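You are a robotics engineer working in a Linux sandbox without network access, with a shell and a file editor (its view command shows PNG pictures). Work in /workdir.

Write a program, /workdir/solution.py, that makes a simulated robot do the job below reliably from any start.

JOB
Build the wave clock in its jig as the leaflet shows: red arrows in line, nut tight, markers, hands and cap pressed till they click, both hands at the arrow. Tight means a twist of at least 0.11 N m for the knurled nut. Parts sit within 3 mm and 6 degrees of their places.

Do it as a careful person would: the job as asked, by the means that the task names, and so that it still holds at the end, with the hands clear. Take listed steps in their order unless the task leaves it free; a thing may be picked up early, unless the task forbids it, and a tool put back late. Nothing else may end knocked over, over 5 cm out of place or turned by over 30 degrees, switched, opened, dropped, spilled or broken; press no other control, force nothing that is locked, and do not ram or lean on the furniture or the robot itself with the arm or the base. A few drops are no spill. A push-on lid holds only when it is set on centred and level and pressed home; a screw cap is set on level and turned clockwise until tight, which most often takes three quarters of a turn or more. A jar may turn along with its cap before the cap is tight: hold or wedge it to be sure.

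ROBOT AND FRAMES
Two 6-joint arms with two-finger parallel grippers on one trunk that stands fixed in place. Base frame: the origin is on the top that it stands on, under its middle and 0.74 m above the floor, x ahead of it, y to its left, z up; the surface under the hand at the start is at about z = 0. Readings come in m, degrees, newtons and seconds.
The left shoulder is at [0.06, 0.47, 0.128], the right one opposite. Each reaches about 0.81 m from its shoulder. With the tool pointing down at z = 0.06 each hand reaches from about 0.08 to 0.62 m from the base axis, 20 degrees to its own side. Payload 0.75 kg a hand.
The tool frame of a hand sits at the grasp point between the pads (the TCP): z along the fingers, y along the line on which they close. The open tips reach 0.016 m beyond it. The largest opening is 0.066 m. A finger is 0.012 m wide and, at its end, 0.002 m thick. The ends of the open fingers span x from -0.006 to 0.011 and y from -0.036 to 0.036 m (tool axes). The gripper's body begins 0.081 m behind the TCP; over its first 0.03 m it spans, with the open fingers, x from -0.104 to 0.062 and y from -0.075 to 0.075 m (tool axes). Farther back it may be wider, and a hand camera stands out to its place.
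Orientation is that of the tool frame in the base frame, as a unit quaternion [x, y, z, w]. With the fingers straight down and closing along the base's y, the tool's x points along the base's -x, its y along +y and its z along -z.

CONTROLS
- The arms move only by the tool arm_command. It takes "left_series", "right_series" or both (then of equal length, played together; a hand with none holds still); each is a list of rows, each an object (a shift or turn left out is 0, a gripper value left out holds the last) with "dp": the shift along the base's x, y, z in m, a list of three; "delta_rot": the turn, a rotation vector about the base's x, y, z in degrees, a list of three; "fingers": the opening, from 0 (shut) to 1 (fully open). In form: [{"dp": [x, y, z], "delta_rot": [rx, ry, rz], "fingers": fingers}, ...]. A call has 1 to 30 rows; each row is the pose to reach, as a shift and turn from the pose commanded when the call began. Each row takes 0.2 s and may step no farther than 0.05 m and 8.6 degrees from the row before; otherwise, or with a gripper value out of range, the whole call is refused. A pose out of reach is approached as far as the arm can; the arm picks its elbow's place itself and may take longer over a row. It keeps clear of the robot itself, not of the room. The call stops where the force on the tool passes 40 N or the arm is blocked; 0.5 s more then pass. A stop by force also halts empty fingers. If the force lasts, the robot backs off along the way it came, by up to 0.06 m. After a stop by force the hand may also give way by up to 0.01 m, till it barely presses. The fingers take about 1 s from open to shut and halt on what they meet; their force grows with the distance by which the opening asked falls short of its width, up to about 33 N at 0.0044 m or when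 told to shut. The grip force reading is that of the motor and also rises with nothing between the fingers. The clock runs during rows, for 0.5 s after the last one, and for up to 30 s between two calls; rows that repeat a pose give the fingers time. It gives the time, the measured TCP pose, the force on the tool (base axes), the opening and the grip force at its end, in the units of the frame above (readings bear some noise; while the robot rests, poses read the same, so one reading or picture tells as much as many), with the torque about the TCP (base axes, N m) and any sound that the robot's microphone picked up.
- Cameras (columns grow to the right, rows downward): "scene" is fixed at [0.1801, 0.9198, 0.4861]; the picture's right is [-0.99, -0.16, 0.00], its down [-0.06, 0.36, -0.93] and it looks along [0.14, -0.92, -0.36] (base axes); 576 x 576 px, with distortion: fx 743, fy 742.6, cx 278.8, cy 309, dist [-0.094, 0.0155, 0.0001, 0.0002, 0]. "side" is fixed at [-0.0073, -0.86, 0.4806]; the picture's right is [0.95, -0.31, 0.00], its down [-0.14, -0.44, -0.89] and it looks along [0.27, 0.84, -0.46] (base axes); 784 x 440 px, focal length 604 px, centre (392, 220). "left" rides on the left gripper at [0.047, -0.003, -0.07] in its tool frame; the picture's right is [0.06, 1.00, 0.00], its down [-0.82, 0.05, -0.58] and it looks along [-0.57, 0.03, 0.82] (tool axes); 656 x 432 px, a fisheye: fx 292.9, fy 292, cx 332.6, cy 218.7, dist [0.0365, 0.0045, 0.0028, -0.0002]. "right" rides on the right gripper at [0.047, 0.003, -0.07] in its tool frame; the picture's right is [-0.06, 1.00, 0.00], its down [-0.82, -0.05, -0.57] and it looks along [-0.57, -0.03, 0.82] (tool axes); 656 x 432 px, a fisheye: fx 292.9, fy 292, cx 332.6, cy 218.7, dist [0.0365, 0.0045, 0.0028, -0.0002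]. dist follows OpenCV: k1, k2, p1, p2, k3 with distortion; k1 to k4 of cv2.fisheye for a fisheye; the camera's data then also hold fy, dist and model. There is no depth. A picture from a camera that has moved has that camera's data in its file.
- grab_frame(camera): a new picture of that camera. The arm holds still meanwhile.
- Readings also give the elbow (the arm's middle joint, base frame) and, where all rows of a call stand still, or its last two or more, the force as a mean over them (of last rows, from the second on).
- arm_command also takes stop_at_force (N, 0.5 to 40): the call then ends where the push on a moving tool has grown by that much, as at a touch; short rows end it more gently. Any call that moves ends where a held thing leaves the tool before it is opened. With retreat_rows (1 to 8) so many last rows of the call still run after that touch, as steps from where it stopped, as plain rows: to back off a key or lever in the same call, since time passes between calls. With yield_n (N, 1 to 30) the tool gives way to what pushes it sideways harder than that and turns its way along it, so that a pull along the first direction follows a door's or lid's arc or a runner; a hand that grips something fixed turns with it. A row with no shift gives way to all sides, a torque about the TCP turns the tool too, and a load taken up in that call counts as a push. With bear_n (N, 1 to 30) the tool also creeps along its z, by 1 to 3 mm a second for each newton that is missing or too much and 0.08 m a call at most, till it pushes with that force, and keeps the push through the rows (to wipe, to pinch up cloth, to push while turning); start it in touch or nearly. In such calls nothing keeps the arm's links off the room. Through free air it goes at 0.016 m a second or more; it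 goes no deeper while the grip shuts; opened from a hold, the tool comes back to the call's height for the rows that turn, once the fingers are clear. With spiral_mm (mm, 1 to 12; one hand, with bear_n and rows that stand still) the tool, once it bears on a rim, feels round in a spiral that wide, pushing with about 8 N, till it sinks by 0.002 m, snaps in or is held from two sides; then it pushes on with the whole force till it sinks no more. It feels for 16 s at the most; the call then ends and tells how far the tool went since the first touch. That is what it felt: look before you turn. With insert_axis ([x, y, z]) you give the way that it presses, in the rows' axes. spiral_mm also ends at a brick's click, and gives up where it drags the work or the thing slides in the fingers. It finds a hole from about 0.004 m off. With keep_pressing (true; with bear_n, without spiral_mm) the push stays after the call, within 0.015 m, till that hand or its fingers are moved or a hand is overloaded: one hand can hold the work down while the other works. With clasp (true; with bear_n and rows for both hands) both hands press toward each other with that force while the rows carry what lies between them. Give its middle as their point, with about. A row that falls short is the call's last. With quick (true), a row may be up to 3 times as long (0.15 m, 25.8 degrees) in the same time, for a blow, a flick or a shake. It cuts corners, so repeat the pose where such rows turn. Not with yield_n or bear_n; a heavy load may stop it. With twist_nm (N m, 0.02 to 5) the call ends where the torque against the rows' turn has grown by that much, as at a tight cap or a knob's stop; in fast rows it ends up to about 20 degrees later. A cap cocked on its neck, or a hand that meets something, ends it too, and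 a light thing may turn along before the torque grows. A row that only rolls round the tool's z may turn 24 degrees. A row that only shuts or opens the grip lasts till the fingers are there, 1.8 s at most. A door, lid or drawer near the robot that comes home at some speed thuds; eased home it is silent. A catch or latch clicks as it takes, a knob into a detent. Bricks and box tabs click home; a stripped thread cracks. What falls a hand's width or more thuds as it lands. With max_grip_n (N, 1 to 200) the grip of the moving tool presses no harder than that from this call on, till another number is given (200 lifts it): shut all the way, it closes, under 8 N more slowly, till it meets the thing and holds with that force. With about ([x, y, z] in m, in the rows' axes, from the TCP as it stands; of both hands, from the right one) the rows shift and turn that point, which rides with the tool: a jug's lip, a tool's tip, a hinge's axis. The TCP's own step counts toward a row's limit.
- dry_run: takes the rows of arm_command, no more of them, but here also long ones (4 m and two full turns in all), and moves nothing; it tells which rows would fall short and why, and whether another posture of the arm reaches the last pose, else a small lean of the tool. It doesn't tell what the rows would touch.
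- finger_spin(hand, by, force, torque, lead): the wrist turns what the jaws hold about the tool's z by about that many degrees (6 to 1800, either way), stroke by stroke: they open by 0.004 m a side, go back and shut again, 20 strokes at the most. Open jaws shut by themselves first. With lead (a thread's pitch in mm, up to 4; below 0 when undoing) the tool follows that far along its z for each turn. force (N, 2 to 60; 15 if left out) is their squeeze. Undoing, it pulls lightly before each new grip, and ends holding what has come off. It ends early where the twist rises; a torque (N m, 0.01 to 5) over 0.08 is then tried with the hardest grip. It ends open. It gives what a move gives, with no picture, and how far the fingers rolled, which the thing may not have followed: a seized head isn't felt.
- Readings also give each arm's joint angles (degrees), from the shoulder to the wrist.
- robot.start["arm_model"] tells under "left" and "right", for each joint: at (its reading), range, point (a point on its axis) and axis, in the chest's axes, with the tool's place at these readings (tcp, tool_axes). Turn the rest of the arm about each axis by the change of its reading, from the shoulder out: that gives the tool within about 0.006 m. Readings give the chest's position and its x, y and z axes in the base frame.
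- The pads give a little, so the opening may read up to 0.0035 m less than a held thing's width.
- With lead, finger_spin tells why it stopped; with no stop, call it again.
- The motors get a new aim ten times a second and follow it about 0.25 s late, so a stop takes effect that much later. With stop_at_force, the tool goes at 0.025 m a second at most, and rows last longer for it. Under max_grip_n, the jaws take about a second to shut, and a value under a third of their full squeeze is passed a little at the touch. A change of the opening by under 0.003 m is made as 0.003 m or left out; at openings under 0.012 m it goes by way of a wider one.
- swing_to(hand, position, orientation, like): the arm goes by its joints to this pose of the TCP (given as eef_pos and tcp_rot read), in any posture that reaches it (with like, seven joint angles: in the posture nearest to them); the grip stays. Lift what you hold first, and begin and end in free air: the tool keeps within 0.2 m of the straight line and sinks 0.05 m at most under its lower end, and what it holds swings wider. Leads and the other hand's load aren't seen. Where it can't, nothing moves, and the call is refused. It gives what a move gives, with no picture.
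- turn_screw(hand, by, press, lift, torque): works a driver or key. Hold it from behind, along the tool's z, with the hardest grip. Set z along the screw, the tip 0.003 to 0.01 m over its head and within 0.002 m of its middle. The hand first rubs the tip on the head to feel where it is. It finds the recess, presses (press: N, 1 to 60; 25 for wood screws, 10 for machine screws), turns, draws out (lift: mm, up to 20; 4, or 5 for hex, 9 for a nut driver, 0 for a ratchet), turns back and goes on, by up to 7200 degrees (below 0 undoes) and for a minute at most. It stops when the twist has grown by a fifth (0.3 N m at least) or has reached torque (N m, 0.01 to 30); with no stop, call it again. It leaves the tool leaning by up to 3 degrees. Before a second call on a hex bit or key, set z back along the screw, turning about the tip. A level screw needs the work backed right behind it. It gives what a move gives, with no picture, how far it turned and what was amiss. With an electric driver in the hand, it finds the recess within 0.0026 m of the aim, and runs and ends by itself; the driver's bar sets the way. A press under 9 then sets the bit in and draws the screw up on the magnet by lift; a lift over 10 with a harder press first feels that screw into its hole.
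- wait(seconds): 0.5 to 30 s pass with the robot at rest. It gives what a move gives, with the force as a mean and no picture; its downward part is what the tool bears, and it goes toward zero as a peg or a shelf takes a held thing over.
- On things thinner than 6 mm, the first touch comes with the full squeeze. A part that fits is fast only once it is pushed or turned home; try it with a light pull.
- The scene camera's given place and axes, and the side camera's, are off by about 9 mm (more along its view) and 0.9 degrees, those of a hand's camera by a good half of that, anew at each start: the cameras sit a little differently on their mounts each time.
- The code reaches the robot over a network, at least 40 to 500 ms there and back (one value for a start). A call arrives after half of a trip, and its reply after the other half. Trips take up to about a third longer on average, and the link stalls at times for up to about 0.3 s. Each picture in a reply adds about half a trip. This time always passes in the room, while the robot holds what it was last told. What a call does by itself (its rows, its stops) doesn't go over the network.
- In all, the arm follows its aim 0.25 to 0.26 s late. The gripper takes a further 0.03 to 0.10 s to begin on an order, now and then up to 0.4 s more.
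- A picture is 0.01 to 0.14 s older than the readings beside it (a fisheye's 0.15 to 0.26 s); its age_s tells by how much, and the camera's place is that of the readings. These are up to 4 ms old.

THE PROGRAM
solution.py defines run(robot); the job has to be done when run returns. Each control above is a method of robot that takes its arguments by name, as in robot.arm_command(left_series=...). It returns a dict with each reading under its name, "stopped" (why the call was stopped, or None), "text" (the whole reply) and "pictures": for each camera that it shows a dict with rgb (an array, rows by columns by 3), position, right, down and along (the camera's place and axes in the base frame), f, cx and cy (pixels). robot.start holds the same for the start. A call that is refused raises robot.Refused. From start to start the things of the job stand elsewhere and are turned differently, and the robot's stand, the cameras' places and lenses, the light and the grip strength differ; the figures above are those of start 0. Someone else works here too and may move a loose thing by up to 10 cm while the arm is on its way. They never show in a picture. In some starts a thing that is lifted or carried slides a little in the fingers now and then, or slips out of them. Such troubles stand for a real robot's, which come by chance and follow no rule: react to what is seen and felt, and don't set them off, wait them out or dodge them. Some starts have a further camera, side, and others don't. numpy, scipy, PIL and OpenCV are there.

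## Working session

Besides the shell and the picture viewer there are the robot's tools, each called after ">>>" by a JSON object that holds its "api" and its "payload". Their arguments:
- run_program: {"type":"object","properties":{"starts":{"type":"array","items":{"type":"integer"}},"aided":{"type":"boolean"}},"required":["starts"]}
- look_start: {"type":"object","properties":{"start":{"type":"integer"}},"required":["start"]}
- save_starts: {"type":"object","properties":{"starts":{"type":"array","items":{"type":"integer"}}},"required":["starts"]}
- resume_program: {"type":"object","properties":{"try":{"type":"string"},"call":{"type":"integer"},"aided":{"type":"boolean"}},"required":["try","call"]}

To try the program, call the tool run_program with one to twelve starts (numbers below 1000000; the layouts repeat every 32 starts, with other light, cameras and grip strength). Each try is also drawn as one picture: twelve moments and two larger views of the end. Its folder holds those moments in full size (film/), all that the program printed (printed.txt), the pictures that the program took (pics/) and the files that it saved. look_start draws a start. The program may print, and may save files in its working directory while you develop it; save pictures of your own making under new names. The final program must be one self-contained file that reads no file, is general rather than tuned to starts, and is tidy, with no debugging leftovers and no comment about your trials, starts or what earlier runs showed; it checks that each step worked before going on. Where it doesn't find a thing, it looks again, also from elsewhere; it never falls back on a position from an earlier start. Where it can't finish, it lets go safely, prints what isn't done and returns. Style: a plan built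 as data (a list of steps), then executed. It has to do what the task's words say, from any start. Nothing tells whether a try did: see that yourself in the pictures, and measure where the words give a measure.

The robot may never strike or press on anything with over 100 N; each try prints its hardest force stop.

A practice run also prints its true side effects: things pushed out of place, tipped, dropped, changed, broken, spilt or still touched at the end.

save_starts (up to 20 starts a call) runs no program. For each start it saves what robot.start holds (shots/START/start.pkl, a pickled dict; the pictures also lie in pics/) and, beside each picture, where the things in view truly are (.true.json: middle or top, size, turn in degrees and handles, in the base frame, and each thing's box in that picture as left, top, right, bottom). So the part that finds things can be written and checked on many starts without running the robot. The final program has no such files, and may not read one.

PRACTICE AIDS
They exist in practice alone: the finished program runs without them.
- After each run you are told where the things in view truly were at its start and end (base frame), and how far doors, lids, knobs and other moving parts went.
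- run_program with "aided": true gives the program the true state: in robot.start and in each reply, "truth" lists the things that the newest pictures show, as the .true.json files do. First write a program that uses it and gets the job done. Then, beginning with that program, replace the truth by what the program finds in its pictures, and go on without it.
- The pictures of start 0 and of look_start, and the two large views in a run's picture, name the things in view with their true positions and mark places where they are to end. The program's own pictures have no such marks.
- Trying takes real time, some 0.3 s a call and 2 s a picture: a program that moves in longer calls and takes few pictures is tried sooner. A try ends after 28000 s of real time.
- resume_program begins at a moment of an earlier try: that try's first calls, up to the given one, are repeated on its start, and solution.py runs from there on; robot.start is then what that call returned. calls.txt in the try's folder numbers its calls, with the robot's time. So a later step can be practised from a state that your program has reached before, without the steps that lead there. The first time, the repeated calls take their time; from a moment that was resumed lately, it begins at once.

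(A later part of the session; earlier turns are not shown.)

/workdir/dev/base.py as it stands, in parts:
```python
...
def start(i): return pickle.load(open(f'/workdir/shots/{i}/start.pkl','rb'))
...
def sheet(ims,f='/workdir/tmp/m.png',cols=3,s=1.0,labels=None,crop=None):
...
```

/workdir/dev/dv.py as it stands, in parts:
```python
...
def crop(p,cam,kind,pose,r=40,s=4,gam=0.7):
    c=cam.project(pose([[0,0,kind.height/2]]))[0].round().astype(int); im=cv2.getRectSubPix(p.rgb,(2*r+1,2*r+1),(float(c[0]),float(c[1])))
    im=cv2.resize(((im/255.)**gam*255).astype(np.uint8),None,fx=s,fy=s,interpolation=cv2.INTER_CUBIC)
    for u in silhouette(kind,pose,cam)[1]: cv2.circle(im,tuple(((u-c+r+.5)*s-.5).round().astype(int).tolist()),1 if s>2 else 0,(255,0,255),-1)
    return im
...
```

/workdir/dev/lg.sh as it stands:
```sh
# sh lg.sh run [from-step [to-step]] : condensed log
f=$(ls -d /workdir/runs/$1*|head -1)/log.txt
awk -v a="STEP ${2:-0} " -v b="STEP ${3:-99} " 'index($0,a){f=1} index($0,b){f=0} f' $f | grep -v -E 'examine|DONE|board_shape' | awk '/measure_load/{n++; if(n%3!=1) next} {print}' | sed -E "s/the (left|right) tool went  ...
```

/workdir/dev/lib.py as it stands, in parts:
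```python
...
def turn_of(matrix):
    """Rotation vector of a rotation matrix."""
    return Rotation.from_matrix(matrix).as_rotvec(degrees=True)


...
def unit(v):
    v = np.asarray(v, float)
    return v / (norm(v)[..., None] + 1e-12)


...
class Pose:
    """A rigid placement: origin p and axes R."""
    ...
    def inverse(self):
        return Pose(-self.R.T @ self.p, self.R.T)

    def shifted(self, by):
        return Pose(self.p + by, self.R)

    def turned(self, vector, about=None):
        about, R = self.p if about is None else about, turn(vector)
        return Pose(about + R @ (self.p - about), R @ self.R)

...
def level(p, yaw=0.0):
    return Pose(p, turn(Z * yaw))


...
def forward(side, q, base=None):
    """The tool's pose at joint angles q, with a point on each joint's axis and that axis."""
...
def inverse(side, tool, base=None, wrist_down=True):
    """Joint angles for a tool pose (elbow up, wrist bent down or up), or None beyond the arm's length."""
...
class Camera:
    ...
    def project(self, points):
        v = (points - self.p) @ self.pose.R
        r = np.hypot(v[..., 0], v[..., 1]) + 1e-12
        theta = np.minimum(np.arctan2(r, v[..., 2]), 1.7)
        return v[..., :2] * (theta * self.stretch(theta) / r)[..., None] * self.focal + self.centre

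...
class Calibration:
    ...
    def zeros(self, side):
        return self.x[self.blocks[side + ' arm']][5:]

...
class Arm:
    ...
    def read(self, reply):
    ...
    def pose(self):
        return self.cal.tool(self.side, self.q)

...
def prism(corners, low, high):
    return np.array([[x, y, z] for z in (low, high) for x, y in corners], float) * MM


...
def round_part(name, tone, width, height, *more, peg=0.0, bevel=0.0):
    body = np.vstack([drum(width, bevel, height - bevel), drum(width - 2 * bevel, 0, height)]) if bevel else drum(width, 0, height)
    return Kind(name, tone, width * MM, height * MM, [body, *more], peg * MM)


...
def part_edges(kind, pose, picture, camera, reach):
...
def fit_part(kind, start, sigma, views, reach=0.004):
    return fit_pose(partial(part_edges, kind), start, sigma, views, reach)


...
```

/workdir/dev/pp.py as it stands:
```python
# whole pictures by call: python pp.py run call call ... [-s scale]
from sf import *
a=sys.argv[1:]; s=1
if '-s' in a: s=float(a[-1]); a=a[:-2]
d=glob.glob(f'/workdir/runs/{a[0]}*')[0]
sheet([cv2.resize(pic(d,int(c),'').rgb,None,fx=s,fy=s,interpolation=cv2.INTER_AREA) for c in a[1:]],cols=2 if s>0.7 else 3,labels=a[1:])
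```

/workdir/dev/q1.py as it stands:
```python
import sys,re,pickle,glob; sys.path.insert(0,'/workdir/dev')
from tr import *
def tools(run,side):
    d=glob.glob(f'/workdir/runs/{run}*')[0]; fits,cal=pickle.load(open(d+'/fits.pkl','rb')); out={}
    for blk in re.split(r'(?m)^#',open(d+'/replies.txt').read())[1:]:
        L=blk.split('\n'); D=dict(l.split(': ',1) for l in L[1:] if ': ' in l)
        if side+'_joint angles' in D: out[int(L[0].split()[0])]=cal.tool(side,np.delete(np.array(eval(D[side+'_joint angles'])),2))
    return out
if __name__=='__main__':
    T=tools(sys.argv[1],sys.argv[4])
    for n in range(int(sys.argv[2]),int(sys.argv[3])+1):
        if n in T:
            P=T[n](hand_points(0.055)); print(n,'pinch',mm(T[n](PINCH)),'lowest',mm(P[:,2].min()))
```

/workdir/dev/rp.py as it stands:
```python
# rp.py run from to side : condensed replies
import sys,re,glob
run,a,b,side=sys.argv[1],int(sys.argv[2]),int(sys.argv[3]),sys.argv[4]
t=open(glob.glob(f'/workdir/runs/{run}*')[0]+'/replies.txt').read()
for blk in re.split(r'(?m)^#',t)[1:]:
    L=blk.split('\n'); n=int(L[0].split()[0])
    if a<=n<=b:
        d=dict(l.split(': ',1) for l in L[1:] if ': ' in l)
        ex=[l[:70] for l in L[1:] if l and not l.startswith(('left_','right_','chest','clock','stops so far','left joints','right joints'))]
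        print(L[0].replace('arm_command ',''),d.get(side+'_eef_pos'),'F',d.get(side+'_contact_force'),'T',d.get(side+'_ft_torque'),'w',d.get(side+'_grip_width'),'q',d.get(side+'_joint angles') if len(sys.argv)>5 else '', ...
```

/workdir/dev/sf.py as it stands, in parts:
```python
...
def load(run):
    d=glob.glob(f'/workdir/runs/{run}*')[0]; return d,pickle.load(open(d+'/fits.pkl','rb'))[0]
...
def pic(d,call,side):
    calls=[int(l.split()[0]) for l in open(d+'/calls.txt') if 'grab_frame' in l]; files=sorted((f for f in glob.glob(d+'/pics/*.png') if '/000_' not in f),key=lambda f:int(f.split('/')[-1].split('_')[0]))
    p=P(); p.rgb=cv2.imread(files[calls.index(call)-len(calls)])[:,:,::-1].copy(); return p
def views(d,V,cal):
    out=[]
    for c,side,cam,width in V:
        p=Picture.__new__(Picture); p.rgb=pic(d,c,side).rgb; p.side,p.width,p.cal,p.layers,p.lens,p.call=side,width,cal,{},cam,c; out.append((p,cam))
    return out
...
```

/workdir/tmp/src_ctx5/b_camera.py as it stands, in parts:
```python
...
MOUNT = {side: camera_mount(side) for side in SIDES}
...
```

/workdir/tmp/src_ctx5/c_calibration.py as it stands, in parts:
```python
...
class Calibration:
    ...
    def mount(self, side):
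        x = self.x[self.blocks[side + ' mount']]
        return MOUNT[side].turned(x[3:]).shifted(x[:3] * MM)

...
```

View /workdir/tmp/m.png

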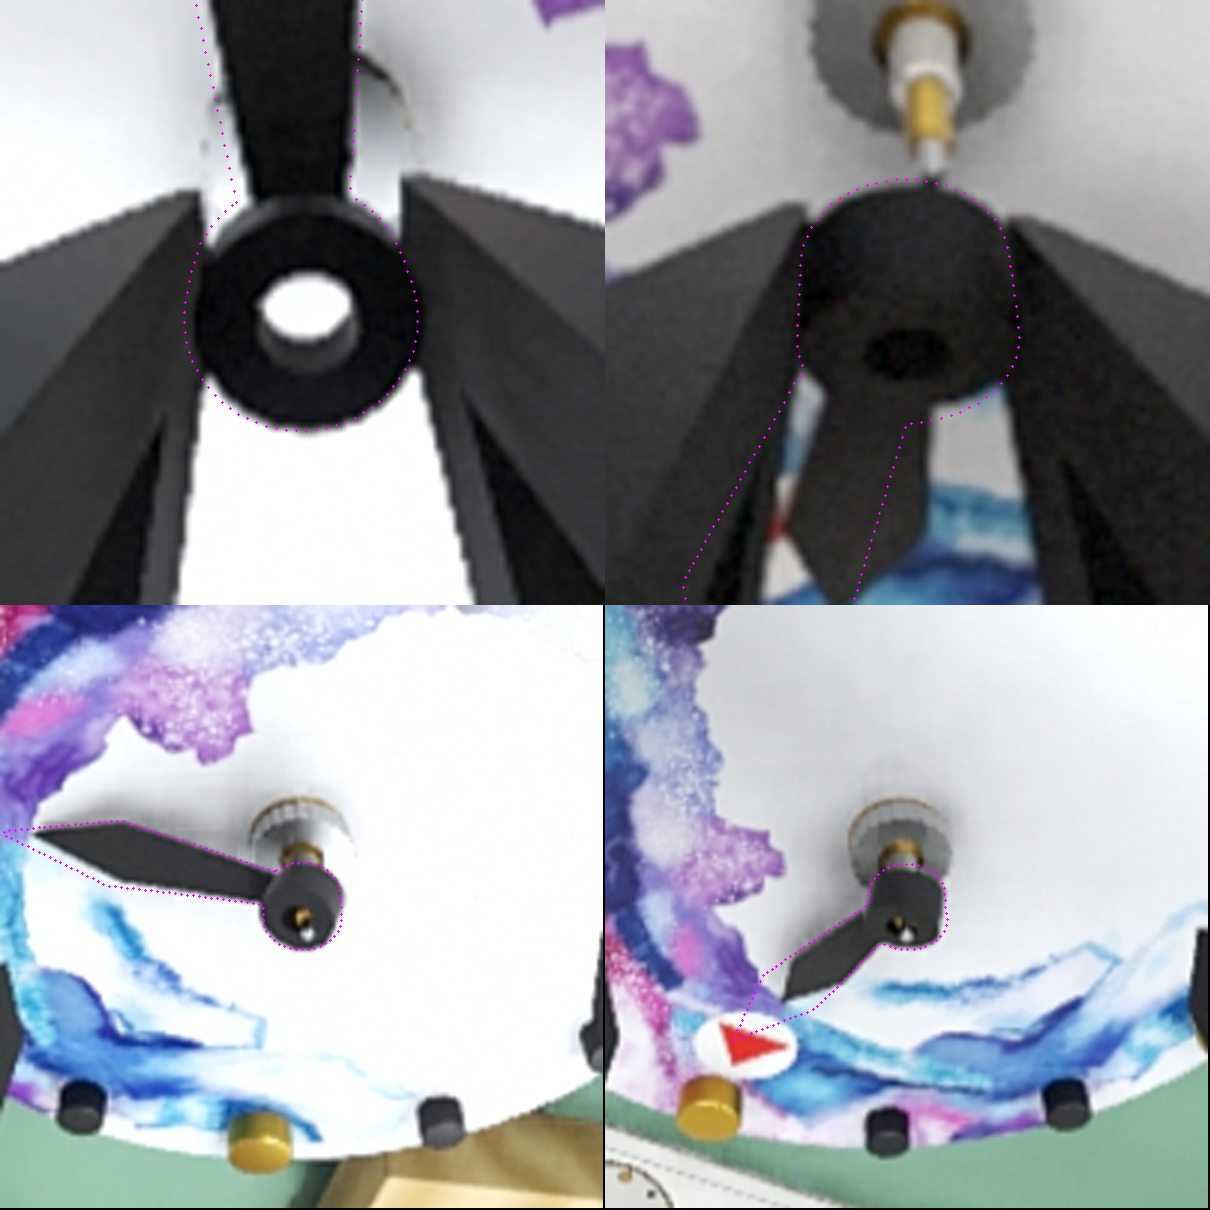

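```bash
cd /workdir; W=165 sh dev/lg.sh 033_start19 37 39 | grep -v "refit" | head -60; grep -n "heard" runs/033_start19/replies.txt | tail -5
```

```text
#857 STEP 37 hour hand on the shaft
#862 plan_move hour hand [405.4 -207.4 15.9] yaw-89.7 tilt0.1 right lean 20/20 depth 0.5 to dial [294.5 101.1 65.2] yaw1.4 tilt0.0 q [ 46. 18. 107. -26. 46. 77.] [ 6
#864 fit take hour hand d [0.2 0.0 0.0] [-0. -0. -0.3] sup 0.84/99 -> [405.6 -207.4 15.9] yaw-89.9 tilt0.1
#871 take w 0.0122
#873 fit measure_load hour hand d [-0.1 0.1 2.4] [ 0. -0.6 0. ] sup 0.77/20 -> [-0.1 0.1 2.4]
#884 down [-0.3 0.5 8.7] [ 0. -0.1 0.1] F [ -5.5 -12.8 -0.4] w 0.0122
#885 push4 [-0.7 0.8 5.9] [ 0.1 -0. 0. ] F [2.4 4.3 3.2] w 0.0122
#886 NOTE right None ['heard: snap'] at [292.2 98.4 83.2] w 0.0122
#886 push12 [-1.0 1.2 0.4] [0.1 0. 0. ] F [ 2.7 5.5 11.2] w 0.0122
#887 push3 [-0.8 1.2 0.4] [ 0.1 -0. 0. ] F [1.2 1.2 2.1] w 0.0122
#887 let_go [293.0 101.2 65.6] yaw1.4 tilt0.1 miss [-0.8 1.2 0.4]
#890 STEP 38 hour hand clicked at the arrow
#895 see hour hand d [0.4 2.1 -1.5] [294.2 102.1 63.7] yaw10.2 tilt1.6 sup 0.81/171 dial [294.4 102.4 55.0] yaw1.4 tilt0.0 jig yaw 0.1
#895 plan_move hour hand [294.1 100.9 65.2] yaw10.2 tilt0.0 left lean 0/0 depth 1.5 to table [294.1 100.9 65.2] yaw1.4 tilt0.0 q [57. 20. 90. 3. 68. 5.] [57. 20. 90.
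#907 see hour hand d [3.2 0.9 -4.7] [297.3 101.7 60.5] yaw9.0 tilt0.5 sup 0.74/154 dial [295.5 101.7 55.0] yaw1.4 tilt0.0 jig yaw 0.1
#907 plan_move hour hand [295.2 100.2 65.2] yaw9.0 tilt0.0 left lean 0/0 depth 1.5 to table [295.2 100.2 65.2] yaw1.4 tilt0.0 q [56. 20. 90. 3. 68. 4.] [56. 20. 90. 
#920 see hour hand d [-1.1 2.4 -0.8] [294.1 102.6 64.4] yaw9.3 tilt1.2 sup 0.79/169 dial [294.4 102.7 55.0] yaw1.4 tilt0.0 jig yaw 0.1
#920 plan_move hour hand [294.2 101.1 65.2] yaw9.3 tilt0.0 left lean 0/0 depth 1.5 to table [294.2 101.1 65.2] yaw1.4 tilt0.0 q [56. 20. 90. 3. 68. 4.] [57. 20. 90. 
#935 see hour hand d [0.9 1.5 -2.0] [295.1 102.6 63.2] yaw9.1 tilt1.2 sup 0.81/171 dial [294.8 103.1 55.0] yaw1.4 tilt0.0 jig yaw 0.1
#935 plan_move hour hand [294.5 101.6 65.2] yaw9.1 tilt0.0 left lean 0/0 depth 1.5 to table [294.5 101.6 65.2] yaw1.4 tilt0.0 q [56. 20. 91. 3. 68. 4.] [56. 20. 91. 
#943 PRINT Setback: the hour hand does not point at the arrow.
#943 RECOVER
#949 see hour hand d [1.3 0.9 -2.2] [295.9 102.5 63.0] yaw9.0 tilt0.8 sup 0.76/160 dial [294.7 102.8 55.0] yaw1.4 tilt0.0 jig yaw 0.1
#949 plan_move hour hand [294.5 101.3 65.2] yaw9.0 tilt0.0 left lean 0/0 depth 1.5 to table [294.5 101.3 65.2] yaw1.4 tilt0.0 q [56. 20. 90. 3. 68. 4.] [56. 20. 90. 
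#962 see hour hand d [-0.1 1.5 -0.8] [294.4 102.8 64.4] yaw8.9 tilt1.0 sup 0.84/177 dial [294.7 103.0 55.0] yaw1.4 tilt0.0 jig yaw 0.1
#962 plan_move hour hand [294.4 101.5 65.2] yaw8.9 tilt0.0 left lean 0/0 depth 1.5 to table [294.4 101.5 65.2] yaw1.4 tilt0.0 q [56. 20. 91. 3. 68. 4.] [56. 20. 91. 
#974 see hour hand d [0.5 1.0 -1.7] [295.0 102.5 63.5] yaw8.9 tilt1.1 sup 0.77/164 dial [294.8 102.8 55.0] yaw1.4 tilt0.0 jig yaw 0.1
#974 plan_move hour hand [294.5 101.3 65.2] yaw8.9 tilt0.0 left lean 0/0 depth 1.5 to table [294.5 101.3 65.2] yaw1.4 tilt0.0 q [56. 20. 90. 3. 68. 4.] [56. 20. 90. 
#987 see hour hand d [2.1 0.7 -4.0] [296.7 102.0 61.2] yaw8.9 tilt0.9 sup 0.77/159 dial [295.4 102.0 55.0] yaw1.4 tilt0.0 jig yaw 0.1
#987 plan_move hour hand [295.1 100.5 65.2] yaw8.9 tilt0.0 left lean 0/0 depth 1.5 to table [295.1 100.5 65.2] yaw1.4 tilt0.0 q [56. 20. 90. 3. 68. 4.] [56. 20. 90. 
#995 PRINT Setback: the hour hand does not point at the arrow.
#995 RECOVER
#1001 see hour hand d [-0.7 2.2 -1.3] [294.4 102.7 63.9] yaw8.8 tilt1.2 sup 0.84/179 dial [294.7 103.0 55.0] yaw1.4 tilt0.0 jig yaw 0.1
#1001 plan_move hour hand [294.5 101.5 65.2] yaw8.8 tilt0.0 left lean 0/0 depth 1.5 to table [294.5 101.5 65.2] yaw1.4 tilt0.0 q [56. 20. 90. 3. 68. 4.] [56. 20. 90.
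#1015 see hour hand d [1.0 1.1 -2.4] [295.5 102.6 62.8] yaw9.1 tilt1.2 sup 0.80/167 dial [294.7 103.1 55.0] yaw1.4 tilt0.0 jig yaw 0.1
#1015 plan_move hour hand [294.4 101.5 65.2] yaw9.1 tilt0.0 left lean 0/0 depth 1.5 to table [294.4 101.5 65.2] yaw1.4 tilt0.0 q [56. 20. 91. 3. 68. 4.] [56. 20. 91.
#1029 see hour hand d [0.0 1.1 -0.4] [294.5 102.7 64.8] yaw9.0 tilt0.8 sup 0.81/170 dial [294.7 102.9 55.0] yaw1.4 tilt0.0 jig yaw 0.1
#1029 plan_move hour hand [294.4 101.4 65.2] yaw9.0 tilt0.0 left lean 0/0 depth 1.5 to table [294.4 101.4 65.2] yaw1.4 tilt0.0 q [56. 20. 90. 3. 68. 4.] [56. 20. 90.
#1040 see hour hand d [0.5 1.2 -2.0] [294.9 102.6 63.2] yaw9.0 tilt1.3 sup 0.80/170 dial [294.7 103.0 55.0] yaw1.4 tilt0.0 jig yaw 0.1
#1040 plan_move hour hand [294.5 101.5 65.2] yaw9.0 tilt0.0 left lean 0/0 depth 1.5 to table [294.5 101.5 65.2] yaw1.4 tilt0.0 q [56. 20. 91. 3. 68. 4.] [56. 20. 90.
#1048 PRINT Setback: the hour hand does not point at the arrow.
#1048 RECOVER
#1054 see hour hand d [2.3 1.5 -4.9] [296.8 103.0 60.3] yaw8.5 tilt0.2 sup 0.72/148 dial [294.7 102.9 55.0] yaw1.4 tilt0.0 jig yaw 0.1
#1054 plan_move hour hand [294.4 101.4 65.2] yaw8.5 tilt0.0 left lean 0/0 depth 1.5 to table [294.4 101.4 65.2] yaw1.4 tilt0.0 q [56. 20. 90. 3. 68. 4.] [56. 20. 90.
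#1066 see hour hand d [0.0 1.2 -1.4] [294.5 102.6 63.8] yaw9.0 tilt1.3 sup 0.82/171 dial [294.7 103.0 55.0] yaw1.4 tilt0.0 jig yaw 0.1
#1066 plan_move hour hand [294.4 101.4 65.2] yaw9.0 tilt0.0 left lean 0/0 depth 1.5 to table [294.4 101.4 65.2] yaw1.4 tilt0.0 q [56. 20. 90. 3. 68. 4.] [56. 20. 90.
#1079 see hour hand d [0.2 1.2 -1.0] [294.7 102.6 64.2] yaw9.1 tilt0.9 sup 0.76/159 dial [294.5 103.0 55.0] yaw1.4 tilt0.0 jig yaw 0.1
#1079 plan_move hour hand [294.3 101.5 65.2] yaw9.1 tilt0.0 left lean 0/0 depth 1.5 to table [294.3 101.5 65.2] yaw1.4 tilt0.0 q [56. 20. 91. 3. 68. 4.] [57. 20. 91.
#1091 see hour hand d [0.3 1.1 -1.6] [294.6 102.6 63.6] yaw9.1 tilt1.2 sup 0.82/174 dial [294.6 103.0 55.0] yaw1.4 tilt0.0 jig yaw 0.1
#1091 plan_move hour hand [294.3 101.4 65.2] yaw9.1 tilt0.0 left lean 0/0 depth 1.5 to table [294.3 101.4 65.2] yaw1.4 tilt0.0 q [56. 20. 91. 3. 68. 4.] [57. 20. 91.
#1099 PRINT Setback: the hour hand does not point at the arrow.
11873:heard: snap
12411:heard: snap
13290:heard: snap
14685:heard: snap
15305:heard: snap
```

```bash
cd /workdir; python3 dev/sf.py 033_start19:864 033_start19:873:measure 033_start19:895:see; cp tmp/m.png tmp/m1.png; python3 dev/pp.py 033_start19 864 873; python3 dev/rp.py 033_start19 865 872 right
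```

```text
865 {} [4] [0.4081, -0.202, 0.0566] F [-2.5, -3.9, -0.3] T [0.09, -0.1, 0.11] w 0.027 q  
866 {} [8] [0.4081, -0.2012, 0.0374] F [1.4, 0.4, 2.2] T [-0.01, 0.05, -0.06] w 0.027 q  
867 {} [4] [0.4079, -0.2013, 0.0374] F [-2.4, -3.3, 2.4] T [0.07, -0.12, 0.1] w 0.0267 q  
868 {} [4] [0.4082, -0.2007, 0.0374] F [-0.7, -0.8, 1.0] T [0.03, -0.09, 0.12] w 0.0267 q  
869 {} [4] [0.4058, -0.2017, 0.036] F [-0.2, 0.0, 1.2] T [-0.09, 0.13, -0.1] w 0.027 q  
870 {'max_grip_n': 200} [6] [0.406, -0.2011, 0.0364] F [1.4, 1.7, 2.9] T [-0.15, 0.14, -0.11] w 0.0122 q  
871 {} [8] [0.405, -0.2018, 0.0535] F [-0.5, 0.4, -3.8] T [-0.02, -0.08, 0.03] w 0.0122 q  
872 {} [25] [0.2955, 0.1014, 0.1174] F [-4.7, -11.4, -3.0] T [0.1, -0.15, 0.01] w 0.0122 q  
```

View /workdir/tmp/m1.png

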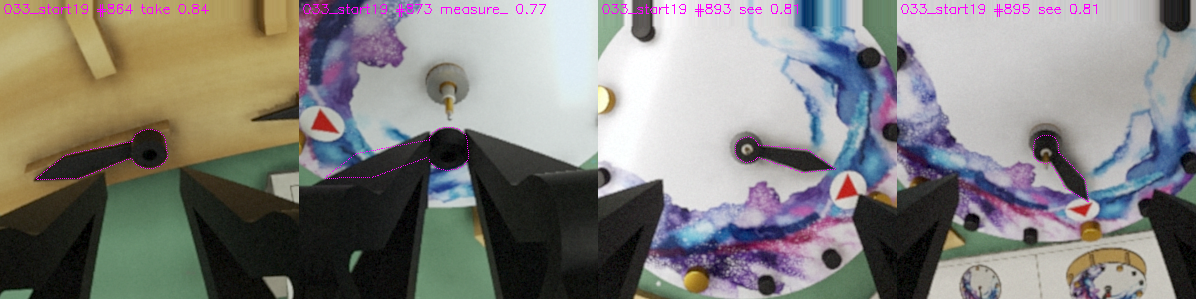

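```bash
cd /workdir; cat > dev/hm.py <<'E'
# refine the hands' shape from pictures
import sys; sys.path.insert(0,'/workdir/dev')
from sf import *
from scipy.optimize import least_squares
def make(x,name='hour hand'):
    D,H,z0,root,L,wx,hw=x
    return round_part(name,'black',D,H,prism([(0,-root),(wx,-hw),(L,0),(wx,hw),(0,root)],z0,z0+1.0))
def sd(kind,pose,cam,px):
    out=[]
    for s in kind.solids:
        P=cam.project(pose(s)); o=cv2.convexHull(P.astype(np.float32),returnPoints=False)[:,0]; ring=np.r_[o,o[0]]
        n=unit(np.diff(P[ring],axis=0)[:,::-1]*[1,-1]); n*=np.sign((n*(P[o]-P.mean(0))).sum())
        out.append((px@n.T-(n*P[o]).sum(1)).max(1))
    return np.min(out,axis=0)
def refine(groups,x0,free):
    x=np.array(x0,float); poses=[g[0] for g in groups]
    for it in range(4):
        k=make(x); E=[[ (cam,part_edges(k,P,p,cam,3 if it<2 else 2).pixels) for p,cam in g[1]] for g,P in zip(groups,poses)]
        def un(v):
            y=x.copy(); y[free]+=v[:len(free)]; return y,[P.shifted(w[:3]*MM).turned(w[3:]) for P,w in zip(poses,v[len(free):].reshape(-1,6))]
        def res(v):
            y,Ps=un(v); k=make(y); w=v[len(free):].reshape(-1,6)
            return np.concatenate([sd(k,P,cam,px) for P,e in zip(Ps,E) for cam,px in e]+[(a/np.array(g[2])) for a,g in zip(w,groups)]+[v[:len(free)]/5])
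        r=least_squares(res,np.zeros(len(free)+6*len(groups)),loss='cauchy',f_scale=0.5,diff_step=None,x_scale=1.0,max_nfev=12); x,poses=un(r.x)
        print(x.round(2),'inl',(np.abs(r.fun)<0.5).mean().round(2),len(r.fun))
    for P in poses: print((P.p*1000).round(1),round(P.yaw,1),round(P.tilt,1))
    return x,poses
if __name__=='__main__':
    d,F=load('033_start19'); cal=pickle.load(open(d+'/fits.pkl','rb'))[1]
    G=[]
    for call in (895,907,949,1054):
        n,w,what,f,V=max([f for f in F if f[0]==call and f[1]=='see'],key=lambda f:f[3].count); G.append((level([.2944,.1026,.0637],9),views(d,V,cal),(3,3,3,.05,.05,3)))
    x,P=refine(G,(14,8,.5,2.8,55,35,7),list(range(7)))
    sheet([crop(p,cam,make(x),P[k],75,4) for k in (0,1) for p,cam in G[k][1]],cols=2,labels=['']*4)
E
python3 dev/hm.py
```

```text
[13.68  8.17  0.15  2.47 57.02 36.96  6.42] inl 0.77 806
[13.73  8.2   0.41  2.47 57.16 36.86  6.41] inl 0.78 823
[13.76  8.92  0.36  2.69 58.03 37.16  6.75] inl 0.83 742
[13.81  8.55  0.01  2.69 57.95 37.22  6.75] inl 0.82 756
[293.4 102.2  64.3] 9.6 0.0
[295.3 101.9  61.3] 8.3 0.0
[294.  102.6  63.7] 8.5 0.0
[294.4 102.8  60.7] 8.3 0.0
```

View /workdir/tmp/m.png

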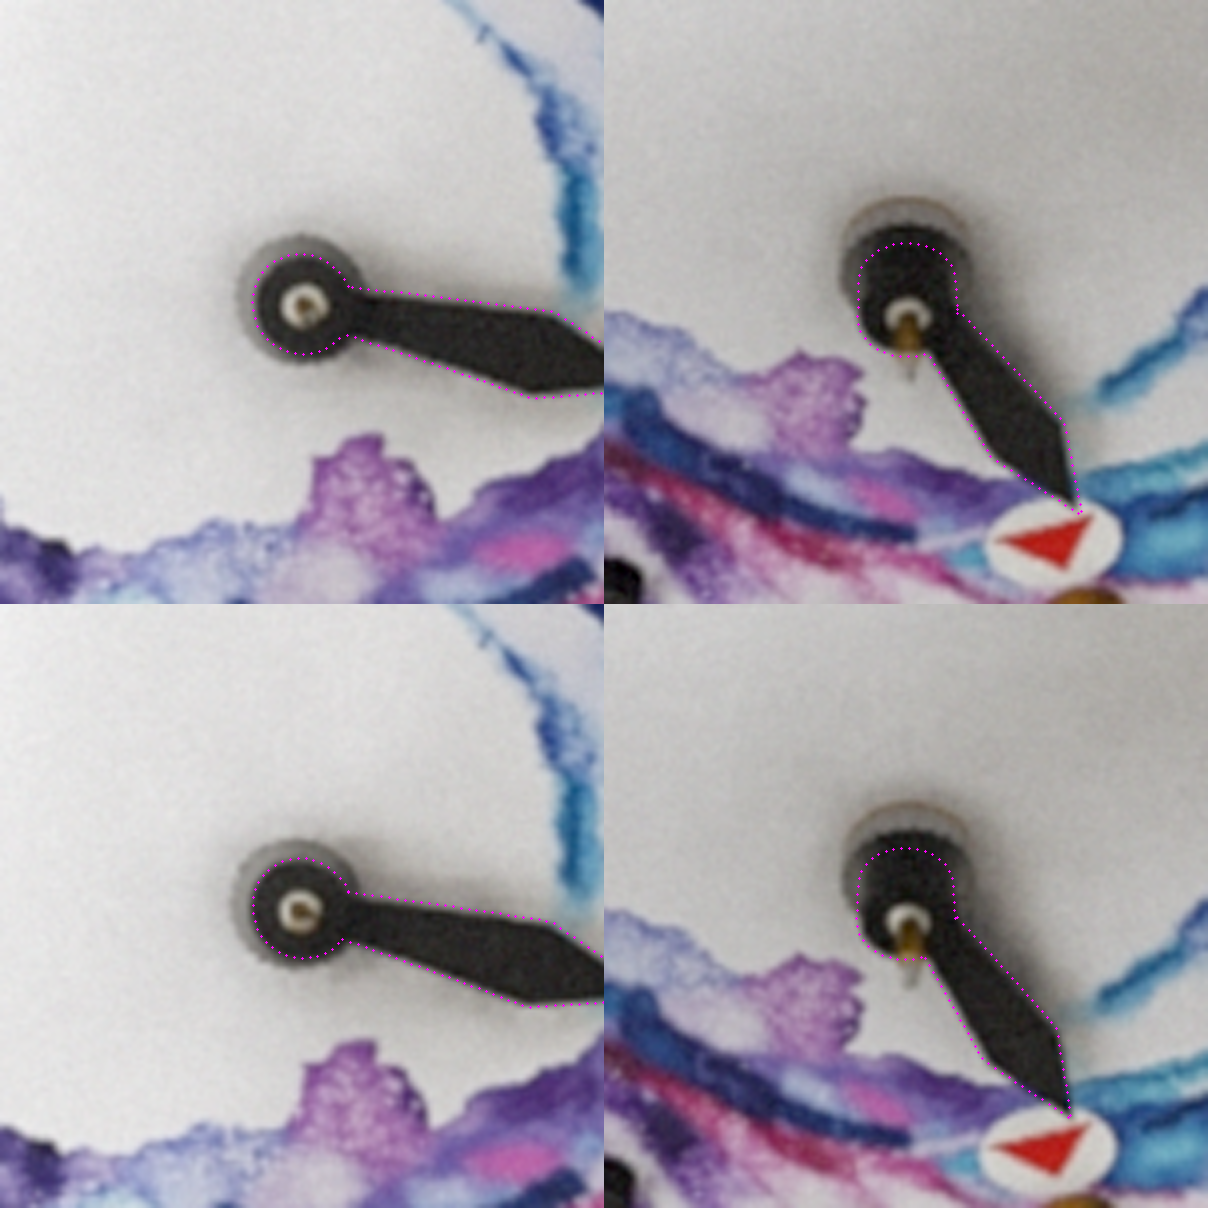

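```bash
cd /workdir; grep -n "class Picture" -A42 src/b_camera.py; grep -n "def camera" -A14 src/c_calibration.py; cat > /tmp/z.py <<'E'
import sys; sys.path.insert(0,'/workdir/dev')
from sf import *
from q1 import tools
d,F=load('033_start19'); cal=pickle.load(open(d+'/fits.pkl','rb'))[1]; T=tools('033_start19','left')
calls=[int(l.split()[0]) for l in open(d+'/calls.txt') if 'grab_frame' in l]; files=sorted((f for f in glob.glob(d+'/pics/*.json') if '/000_' not in f),key=lambda f:int(f.split('/')[-1].split('_')[0]))
done=set()
for n,w,what,f,V in F:
    if w=='see' and what is HOUR and n not in done:
        done.add(n)
        for (p,cam),v in zip(views(d,V,cal),V):
            f=fit_part(HOUR,level([.2944,.1026,.0637],9),(3,3,.01,.01,.01,3),[(p,cam)])
            t=T[v[0]-1]@cal.mount('left'); J=json.load(open(files[calls.index(v[0])-len(calls)]))
            print(v[0],(f.pose.p*1000).round(1)[:2],round(f.pose.yaw,1),round(f.support,2),'cam',(cam.p*1000).round(1),'moved since',((cam.p-t.p)*1000).round(2),turn_of(cam.R@t.R.T).round(2) if hasattr(cam,'R') else '',J.get('age_s'))
E
python3 /tmp/z.py; sed -n 890,908p runs/033_start19/calls.txt
```

```text
157:class Picture:
158-    """A hand camera's picture with the joint angles it was taken at, and its colours sorted."""
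159-
160-    def __init__(self, side, data, width, cal, wrist_down=True):
161-        self.side, self.width, self.rgb, self.cal = side, width, data['rgb'], cal
162-        axes = Rotation.from_matrix(np.array([data['right'], data['down'], data['along']]).T).as_matrix()
163-        self.q = inverse(side, Pose(data['position'], axes) @ MOUNT[side].inverse(), None, wrist_down)
164-        self.lens = Camera(MOUNT[side], np.array([data['f'], data['fy']]), np.array([data['cx'], data['cy']]) - 0.5, data['dist'])
165-        self.sightings, self.equations, self.layers = {}, None, {}
166-
167-    def layer(self, name):
168-        if name not in self.layers:
169-            self.layers[name] = getattr(self, 'make_' + name)()
170-        return self.layers[name]
171-
172-    def make_colour(self):
173-        """Linear colours, scaled so that the green bench has the same colour in every light."""
174-        colour = LINEAR[self.rgb]
175-        coarse = cv2.resize(colour, None, fx=0.25, fy=0.25, interpolation=cv2.INTER_AREA).reshape(-1, 3)
176-        bench = coarse[(coarse[:, 0] < 0.7 * coarse[:, 1]) & (coarse[:, 2] < 0.85 * coarse[:, 1]) & (coarse[:, 1] > 0.03)]
177-        if len(bench) < 200:
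178-            return colour
179-        cast = np.median(bench / bench[:, 1:2], axis=0)
180-        gain = (np.array([0.43, 1, 0.55]) / cast) ** 0.6 * 0.2 / np.percentile(bench[:, 1], 65)
181-        return colour * gain.astype(np.float32)
182-
183-    def make_smooth(self):
184-        return cv2.GaussianBlur(self.layer('colour'), (0, 0), 1.0)
185-
186-    def make_light(self):
187-        return self.layer('colour').mean(2)
188-
189-    def make_shade(self):
190-        return np.sqrt(self.layer('light'))
191-
192-    def make_tint(self):
193-        """Colours in which a change of hue counts for more than a change of brightness."""
194-        root = np.sqrt(self.layer('colour') + 0.002)
195-        return root - 0.7 * root.mean(2, keepdims=True)
196-
197-    def make_warmth(self):
198-        return self.layer('colour')[..., 0] - 0.8 * self.layer('colour')[..., 1]
199-
61:    def camera(self, picture):
62-        x, lens = self.x[self.blocks[picture.side + ' lens']], picture.lens
63-        pose = self.tool(picture.side, picture.q) @ self.mount(picture.side)
64-        return Camera(pose, lens.focal * (1 + x[0] / 100), lens.centre + x[1:], lens.dist)
65-
66-    def place(self, picture, landmark):
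67-        return self.tool(picture.side, picture.q) if landmark == 'fingers' else self.landmark(landmark)
68-
69-    def shape(self, picture, landmark):
70-        return partial(finger_shape, picture.width) if landmark == 'fingers' else self.shapes[landmark]
71-
72-    def linearise(self, picture, landmark, edges):
73-        """Residuals in pixels, their derivatives by all unknowns, and by a shake of the hand."""
74-        side, camera, place = picture.side, self.camera(picture), self.place(picture, landmark)
75-        tool, points, axes = forward(side, picture.q + self.zeros(side), self.base(side))
893 [295.1 102.3] 10.0 0.74 cam [280.3 112.6 238.1] moved since [-0.76  0.02  0.25]  0.197
895 [294.3 102. ] 10.2 0.69 cam [197.8 139.2 200.9] moved since [-0.5   0.48  0.6 ]  0.194
905 [296.1 101.6] 9.0 0.8 cam [280.4 113.6 236. ] moved since [-0.59  0.2   0.24]  0.202
907 [295.1 102.7] 9.2 0.79 cam [198.2 140.5 199.7] moved since [-0.85  0.65  0.23]  0.222
918 [295.3 102.7] 9.3 0.77 cam [281.1 113.6 235.4] moved since [-1.09 -0.09  0.13]  0.213
920 [294.6 102.3] 9.2 0.79 cam [199.2 139.7 200.2] moved since [-0.74  0.26 -0.11]  0.21
933 [295.5 102.6] 9.0 0.77 cam [280.8 113.9 236.2] moved since [-0.55  0.22  0.54]  0.194
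935 [295.2 102.7] 9.1 0.73 cam [198.  141.2 201.1] moved since [-0.66  0.59 -0.05]  0.214
947 [295.5 102.5] 8.8 0.77 cam [280.5 114.3 235.4] moved since [-0.88 -0.13  0.29]  0.202
949 [295.7 102.7] 8.9 0.73 cam [197.8 142.  199.8] moved since [-0.95  0.42  0.65]  0.199
960 [294.7 102.7] 8.8 0.8 cam [280.6 115.2 237.1] moved since [-1.08  0.12  0.03]  0.21
962 [295.  102.5] 8.9 0.74 cam [197.3 140.6 198.4] moved since [-0.78  0.26  0.6 ]  0.217
972 [295.3 102.6] 8.8 0.75 cam [280.2 114.1 235.7] moved since [-1.3   0.03  0.32]  0.208
974 [295.3 102.6] 9.0 0.7 cam [198.1 140.8 199.6] moved since [-0.67  0.36  0.56]  0.195
985 [295.3 102. ] 8.7 0.78 cam [280.9 114.2 236.5] moved since [-0.85 -0.12 -0.02]  0.215
987 [295.1 102.7] 9.0 0.74 cam [197.8 140.2 199.9] moved since [-1.03  0.55  0.45]  0.212
999 [295.5 102.7] 8.8 0.76 cam [279.9 113.  234.8] moved since [-0.72  0.2   0.57]  0.223
1001 [295.5 102.6] 8.9 0.76 cam [199.  140.6 199.9] moved since [-0.88  0.33  0.46]  0.197
1013 [295.7 102.9] 8.7 0.77 cam [279.7 115.7 236.8] moved since [-1.27 -0.03  0.68]  0.216
1015 [294.9 102.7] 9.0 0.79 cam [198.6 140.9 200.2] moved since [-1.03  0.31  0.17]  0.223
1027 [295.3 102.7] 9.0 0.81 cam [279.9 115.9 235.4] moved since [-0.61  0.23  0.21]  0.212
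1029 [295.4 102.3] 9.1 0.78 cam [196.7 140.6 199.3] moved since [-1.07  0.03  0.13]  0.196
1038 [295.1 102.6] 9.0 0.77 cam [280.8 114.5 236.3] moved since [-1.01 -0.21  0.08]  0.201
1040 [295.2 102.8] 8.9 0.77 cam [198.3 141.7 199.3] moved since [-0.89  0.5   0.28]  0.198
1052 [295.5 102.9] 8.7 0.77 cam [280.1 114.6 235.6] moved since [-1.09  0.04  0.36]  0.203
1054 [295.1 104. ] 9.1 0.77 cam [197.3 141.6 199.8] moved since [-1.02  0.55  0.63]  0.21
1064 [295.7 102.7] 8.9 0.76 cam [279.5 116.  237. ] moved since [-0.95  0.09  1.  ]  0.204
1066 [294.8 102.5] 9.2 0.73 cam [198.  140.2 199.3] moved since [-0.64  0.47  0.47]  0.224
1077 [295.1 102.5] 9.1 0.77 cam [279.4 114.4 235.6] moved since [-1.17  0.23  0.37]  0.218
1079 [295.6 102.6] 9.1 0.69 cam [197.1 141.6 199.7] moved since [-1.01  0.21  0.42]  0.201
1089 [295.2 102.6] 8.9 0.79 cam [279.9 113.5 235.9] moved since [-1.19  0.01  0.13]  0.222
1091 [294.9 102.6] 9.1 0.72 cam [198.3 141.9 199.4] moved since [-0.62  0.29  0.26]  0.209
890 1915.8 s arm_command
891 1921.0 s arm_command
892 1925.2 s arm_command
893 1925.5 s grab_frame
894 1929.3 s arm_command
895 1929.4 s grab_frame
896 1938.5 s arm_command
897 1940.9 s arm_command
898 1942.4 s arm_command
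899 1944.4 s arm_command
900 1946.4 s arm_command
901 1947.4 s arm_command
902 1948.6 s arm_command
903 1950.8 s arm_command
904 1953.5 s arm_command
905 1953.7 s grab_frame
906 1957.4 s arm_command
907 1957.5 s grab_frame
908 1966.4 s arm_command
```

```bash
cd /workdir; grep -n "^MOUNT" -B3 -A6 src/*.py | cut -c1-220; cat > /tmp/z.py <<'E'
import sys; sys.path.insert(0,'/workdir/dev')
from sf import *
import re
d=glob.glob('/workdir/runs/033_start19')[0]
R={}
for blk in re.split(r'(?m)^#',open(d+'/replies.txt').read())[1:]:
    L=blk.split('\n'); R[int(L[0].split()[0])]=dict(l.split(': ',1) for l in L[1:] if ': ' in l)
calls=[int(l.split()[0]) for l in open(d+'/calls.txt') if 'grab_frame' in l]; files=sorted((f for f in glob.glob(d+'/pics/*.json') if '/000_' not in f),key=lambda f:int(f.split('/')[-1].split('_')[0]))
A={'left':[],'right':[]}
for c,f in zip(calls,files[-len(calls):]):
    J=json.load(open(f)); side=f.split('_')[-1][:-5]
    if c-1 not in R or side+'_eef_pos' not in R[c-1]: continue
    axes=Rotation.from_matrix(np.array([J['right'],J['down'],J['along']]).T).as_matrix(); t=Pose(J['position'],axes)@MOUNT[side].inverse()
    e=np.array(eval(R[c-1][side+'_eef_pos'])); q=np.delete(np.array(eval(R[c-1][side+'_joint angles'])),2)
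    A[side].append(np.r_[(t.p-e)*1000,(t.p-e)@t.R*1000,(forward(side,q)[0].p-e)*1000])
    if c in(893,895,905,907,1052,1054,1064,985): print(c,A[side][-1].round(2))
for s in A: print(s,len(A[s]),np.mean(A[s],0).round(2),np.std(A[s],0).round(2))
print(J)
E
python3 /tmp/z.py
```

```text
src/b_camera.py-12-    return Pose([0.0474, -0.0029 * s, -0.0703], Rotation.from_matrix(axes.T).as_matrix())
src/b_camera.py-13-
src/b_camera.py-14-
src/b_camera.py:15:MOUNT = {side: camera_mount(side) for side in SIDES}
src/b_camera.py-16-
src/b_camera.py-17-
src/b_camera.py-18-class Camera:
src/b_camera.py-19-    """A fisheye camera at a pose."""
src/b_camera.py-20-
src/b_camera.py-21-    def __init__(self, pose, focal, centre, dist):
893 [-0.24 -0.06  0.12  0.02 -0.25 -0.1   0.48 -0.14 -0.11]
895 [-0.36 -0.1   0.43  0.12 -0.28 -0.48  0.1  -0.63 -0.22]
905 [-0.58 -0.31  0.16 -0.11 -0.65 -0.14 -0.09 -0.45 -0.13]
907 [-0.75  0.09  0.1   0.64 -0.27 -0.31  0.05 -0.66 -0.18]
985 [-0.4  -0.37 -0.05 -0.25 -0.49  0.04  0.31 -0.23 -0.08]
1052 [-0.81  0.02  0.08  0.25 -0.77  0.01  0.15  0.01 -0.33]
1054 [-0.52  0.63  0.01  0.7   0.32 -0.27  0.4  -0.22 -0.65]
1064 [-0.84 -0.24  0.01 -0.   -0.87  0.04 -0.06 -0.22 -1.08]
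left 83 [-0.63 -0.09  0.02  0.19 -0.28 -0.02  0.23 -0.32 -0.38] [0.16 0.17 0.17 0.34 0.46 0.22 0.26 0.25 0.3 ]
right 122 [-0.09 -0.83 -0.81  1.13 -0.23  0.76  0.16  0.31 -0.44] [0.54 0.55 0.34 0.27 0.24 0.17 0.28 0.24 0.32]
{'position': [0.2029, 0.1484, 0.1992], 'right': [0.4204, 0.9051, -0.0641], 'down': [0.5508, -0.1984, 0.8108], 'along': [0.7211, -0.3761, -0.5819], 'f': 292.9, 'cx': 332.6, 'cy': 218.7, 'fy': 292.0, 'dist': [0.0365, 0.0045, 0.0028, -0.0002], 'model': 'fisheye', 'age_s': 0.209}
```

```bash
cd /workdir; sed -n 1,15p src/b_camera.py; cat > /tmp/z.py <<'E'
import sys; sys.path.insert(0,'/workdir/dev')
from sf import *
import re
for run in ('033_start19','033_start28','033_start6','033_start4'):
  d=glob.glob('/workdir/runs/'+run)[0]
  R={}
  for blk in re.split(r'(?m)^#',open(d+'/replies.txt').read())[1:]:
    L=blk.split('\n'); R[int(L[0].split()[0])]=dict(l.split(': ',1) for l in L[1:] if ': ' in l)
  calls=[int(l.split()[0]) for l in open(d+'/calls.txt') if 'grab_frame' in l]; files=sorted((f for f in glob.glob(d+'/pics/*.json') if '/000_' not in f),key=lambda f:int(f.split('/')[-1].split('_')[0]))
  A={'left':[],'right':[]}
  for c,f in zip(calls,files[-len(calls):]):
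    J=json.load(open(f)); side=f.split('_')[-1][:-5]
    if c-1 not in R or side+'_eef_pos' not in R[c-1]: continue
    axes=Rotation.from_matrix(np.array([J['right'],J['down'],J['along']]).T).as_matrix(); t=Pose(J['position'],axes)@MOUNT[side].inverse()
    e=np.array(eval(R[c-1][side+'_eef_pos'])); Q=Rotation.from_quat(eval(R[c-1][side+'_tcp_rot'])).as_matrix()
    A[side].append(((t.p-e)*1000,t.R,turn_of(t.R@Q.T)))
  for s in A:
    M=np.vstack([np.c_[np.eye(3),a[1]] for a in A[s]])
    for k in (0,2):
      b=np.concatenate([a[k] for a in A[s]]); x=np.linalg.lstsq(M,b,rcond=None)[0]; r=(b-M@x).reshape(-1,3)
      print(run,s,len(A[s]),'pos' if k==0 else 'rot','base',x[:3].round(2),'tool',x[3:].round(2),'res',r.std(0).round(2),np.abs(r).max().round(2))
for st in (0,19,28,6,4):
    S=pickle.load(open(f'/workdir/shots/{st}/start.pkl','rb'))
    for side in SIDES:
        J=S['pictures'][side]; axes=Rotation.from_matrix(np.array([J['right'],J['down'],J['along']]).T).as_matrix()
        t=Pose(S[side+'_eef_pos'],Rotation.from_quat(S[side+'_tcp_rot']).as_matrix()); m=t.inverse()@Pose(J['position'],axes)
        print(st,side,((m.p-MOUNT[side].p)*1000).round(2),turn_of(m.R@MOUNT[side].R.T).round(2),S['chest position'])
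E
python3 /tmp/z.py
```

```text
# ---------------------------------------------------------------- pictures

LINEAR = ((np.arange(256) / 255.0) ** 2.2).astype(np.float32)


def camera_mount(side):
    """Where a hand camera is meant to sit in its tool's frame."""
    s = -SENSE[side]
    axes = np.array([[0.0603 * s, 0.9982, 0], [-0.8164, 0.0494 * s, -0.5755], [-0.5744, 0.0346 * s, 0.8179]])
    return Pose([0.0474, -0.0029 * s, -0.0703], Rotation.from_matrix(axes.T).as_matrix())


MOUNT = {side: camera_mount(side) for side in SIDES}
033_start19 left 83 pos base [-0.71 -0.06  0.16] tool [-0.11  0.05  0.16] res [0.15 0.16 0.16] 0.73
033_start19 left 83 rot base [ 0.   -0.06  0.01] tool [-0.01  0.02  0.02] res [0.05 0.05 0.05] 0.28
033_start19 right 122 pos base [ 0.27 -0.32  0.41] tool [1.06 0.04 1.17] res [0.15 0.15 0.17] 0.55
033_start19 right 122 rot base [-0.01 -0.06 -0.02] tool [-0.01  0.02 -0.07] res [0.05 0.05 0.05] 0.15
033_start28 left 78 pos base [-0.75 -0.08  0.27] tool [-0.09  0.02  0.23] res [0.15 0.14 0.15] 0.51
033_start28 left 78 rot base [-0.05 -0.01  0.03] tool [-0.01  0.03  0.04] res [0.05 0.05 0.04] 0.11
033_start28 right 197 pos base [ 0.21 -0.34  0.33] tool [0.82 0.02 0.93] res [0.14 0.13 0.15] 0.51
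033_start28 right 197 rot base [-0.03 -0.01  0.01] tool [ 0.01  0.03 -0.03] res [0.05 0.05 0.05] 0.13
033_start6 left 41 pos base [-0.31  0.56  0.13] tool [-0.11  0.1   0.33] res [0.17 0.24 0.15] 0.88
033_start6 left 41 rot base [0.04 0.08 0.02] tool [-0.    0.02  0.02] res [0.06 0.06 0.05] 0.19
033_start6 right 82 pos base [-0.28 -0.16  0.18] tool [-0.11 -0.    0.25] res [0.14 0.16 0.18] 0.73
033_start6 right 82 rot base [0.03 0.09 0.03] tool [ 0.01  0.03 -0.03] res [0.04 0.05 0.05] 0.14
033_start4 left 20 pos base [ 0.62 -0.22  0.21] tool [-0.15 -0.01  0.28] res [0.14 0.21 0.17] 0.36
033_start4 left 20 rot base [ 0.04 -0.03 -0.08] tool [ 0.01  0.02 -0.01] res [0.04 0.05 0.04] 0.14
033_start4 right 102 pos base [0.02 0.41 0.39] tool [-0.06 -0.11  0.31] res [0.16 0.15 0.16] 0.52
033_start4 right 102 rot base [ 0.04 -0.04 -0.01] tool [-0.    0.04 -0.  ] res [0.05 0.04 0.05] 0.15
0 left [0.65 0.24 0.07] [-0.01  0.06  0.01] [0.0001, 0.0001, 0.1279]
0 right [-0.25 -0.38 -0.25] [-0.06  0.1   0.  ] [0.0001, 0.0001, 0.1279]
19 left [ 0.59  0.14 -0.04] [-0.01  0.02  0.01] [0.0, 0.0001, 0.1279]
19 right [ 0.9  -0.3   0.98] [ 0.04 -0.06 -0.09] [0.0, 0.0001, 0.1279]
28 left [ 0.69 -0.1  -0.03] [ 0.07 -0.05  0.  ] [0.0001, -0.0002, 0.1281]
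28 right [ 0.43 -0.37  0.55] [-0.02  0.05 -0.04] [0.0001, -0.0002, 0.1281]
6 left [0.21 0.64 0.04] [-0.01  0.18 -0.  ] [-0.0002, -0.0002, 0.1281]
6 right [ 0.   -0.28  0.06] [-0.05  0.15 -0.09] [-0.0002, -0.0002, 0.1281]
4 left [-0.71 -0.06  0.24] [-0.05  0.03  0.11] [0.0002, -0.0, 0.1279]
4 right [-0.15  0.22 -0.05] [-0.09 -0.02  0.02] [0.0002, -0.0, 0.1279]
```

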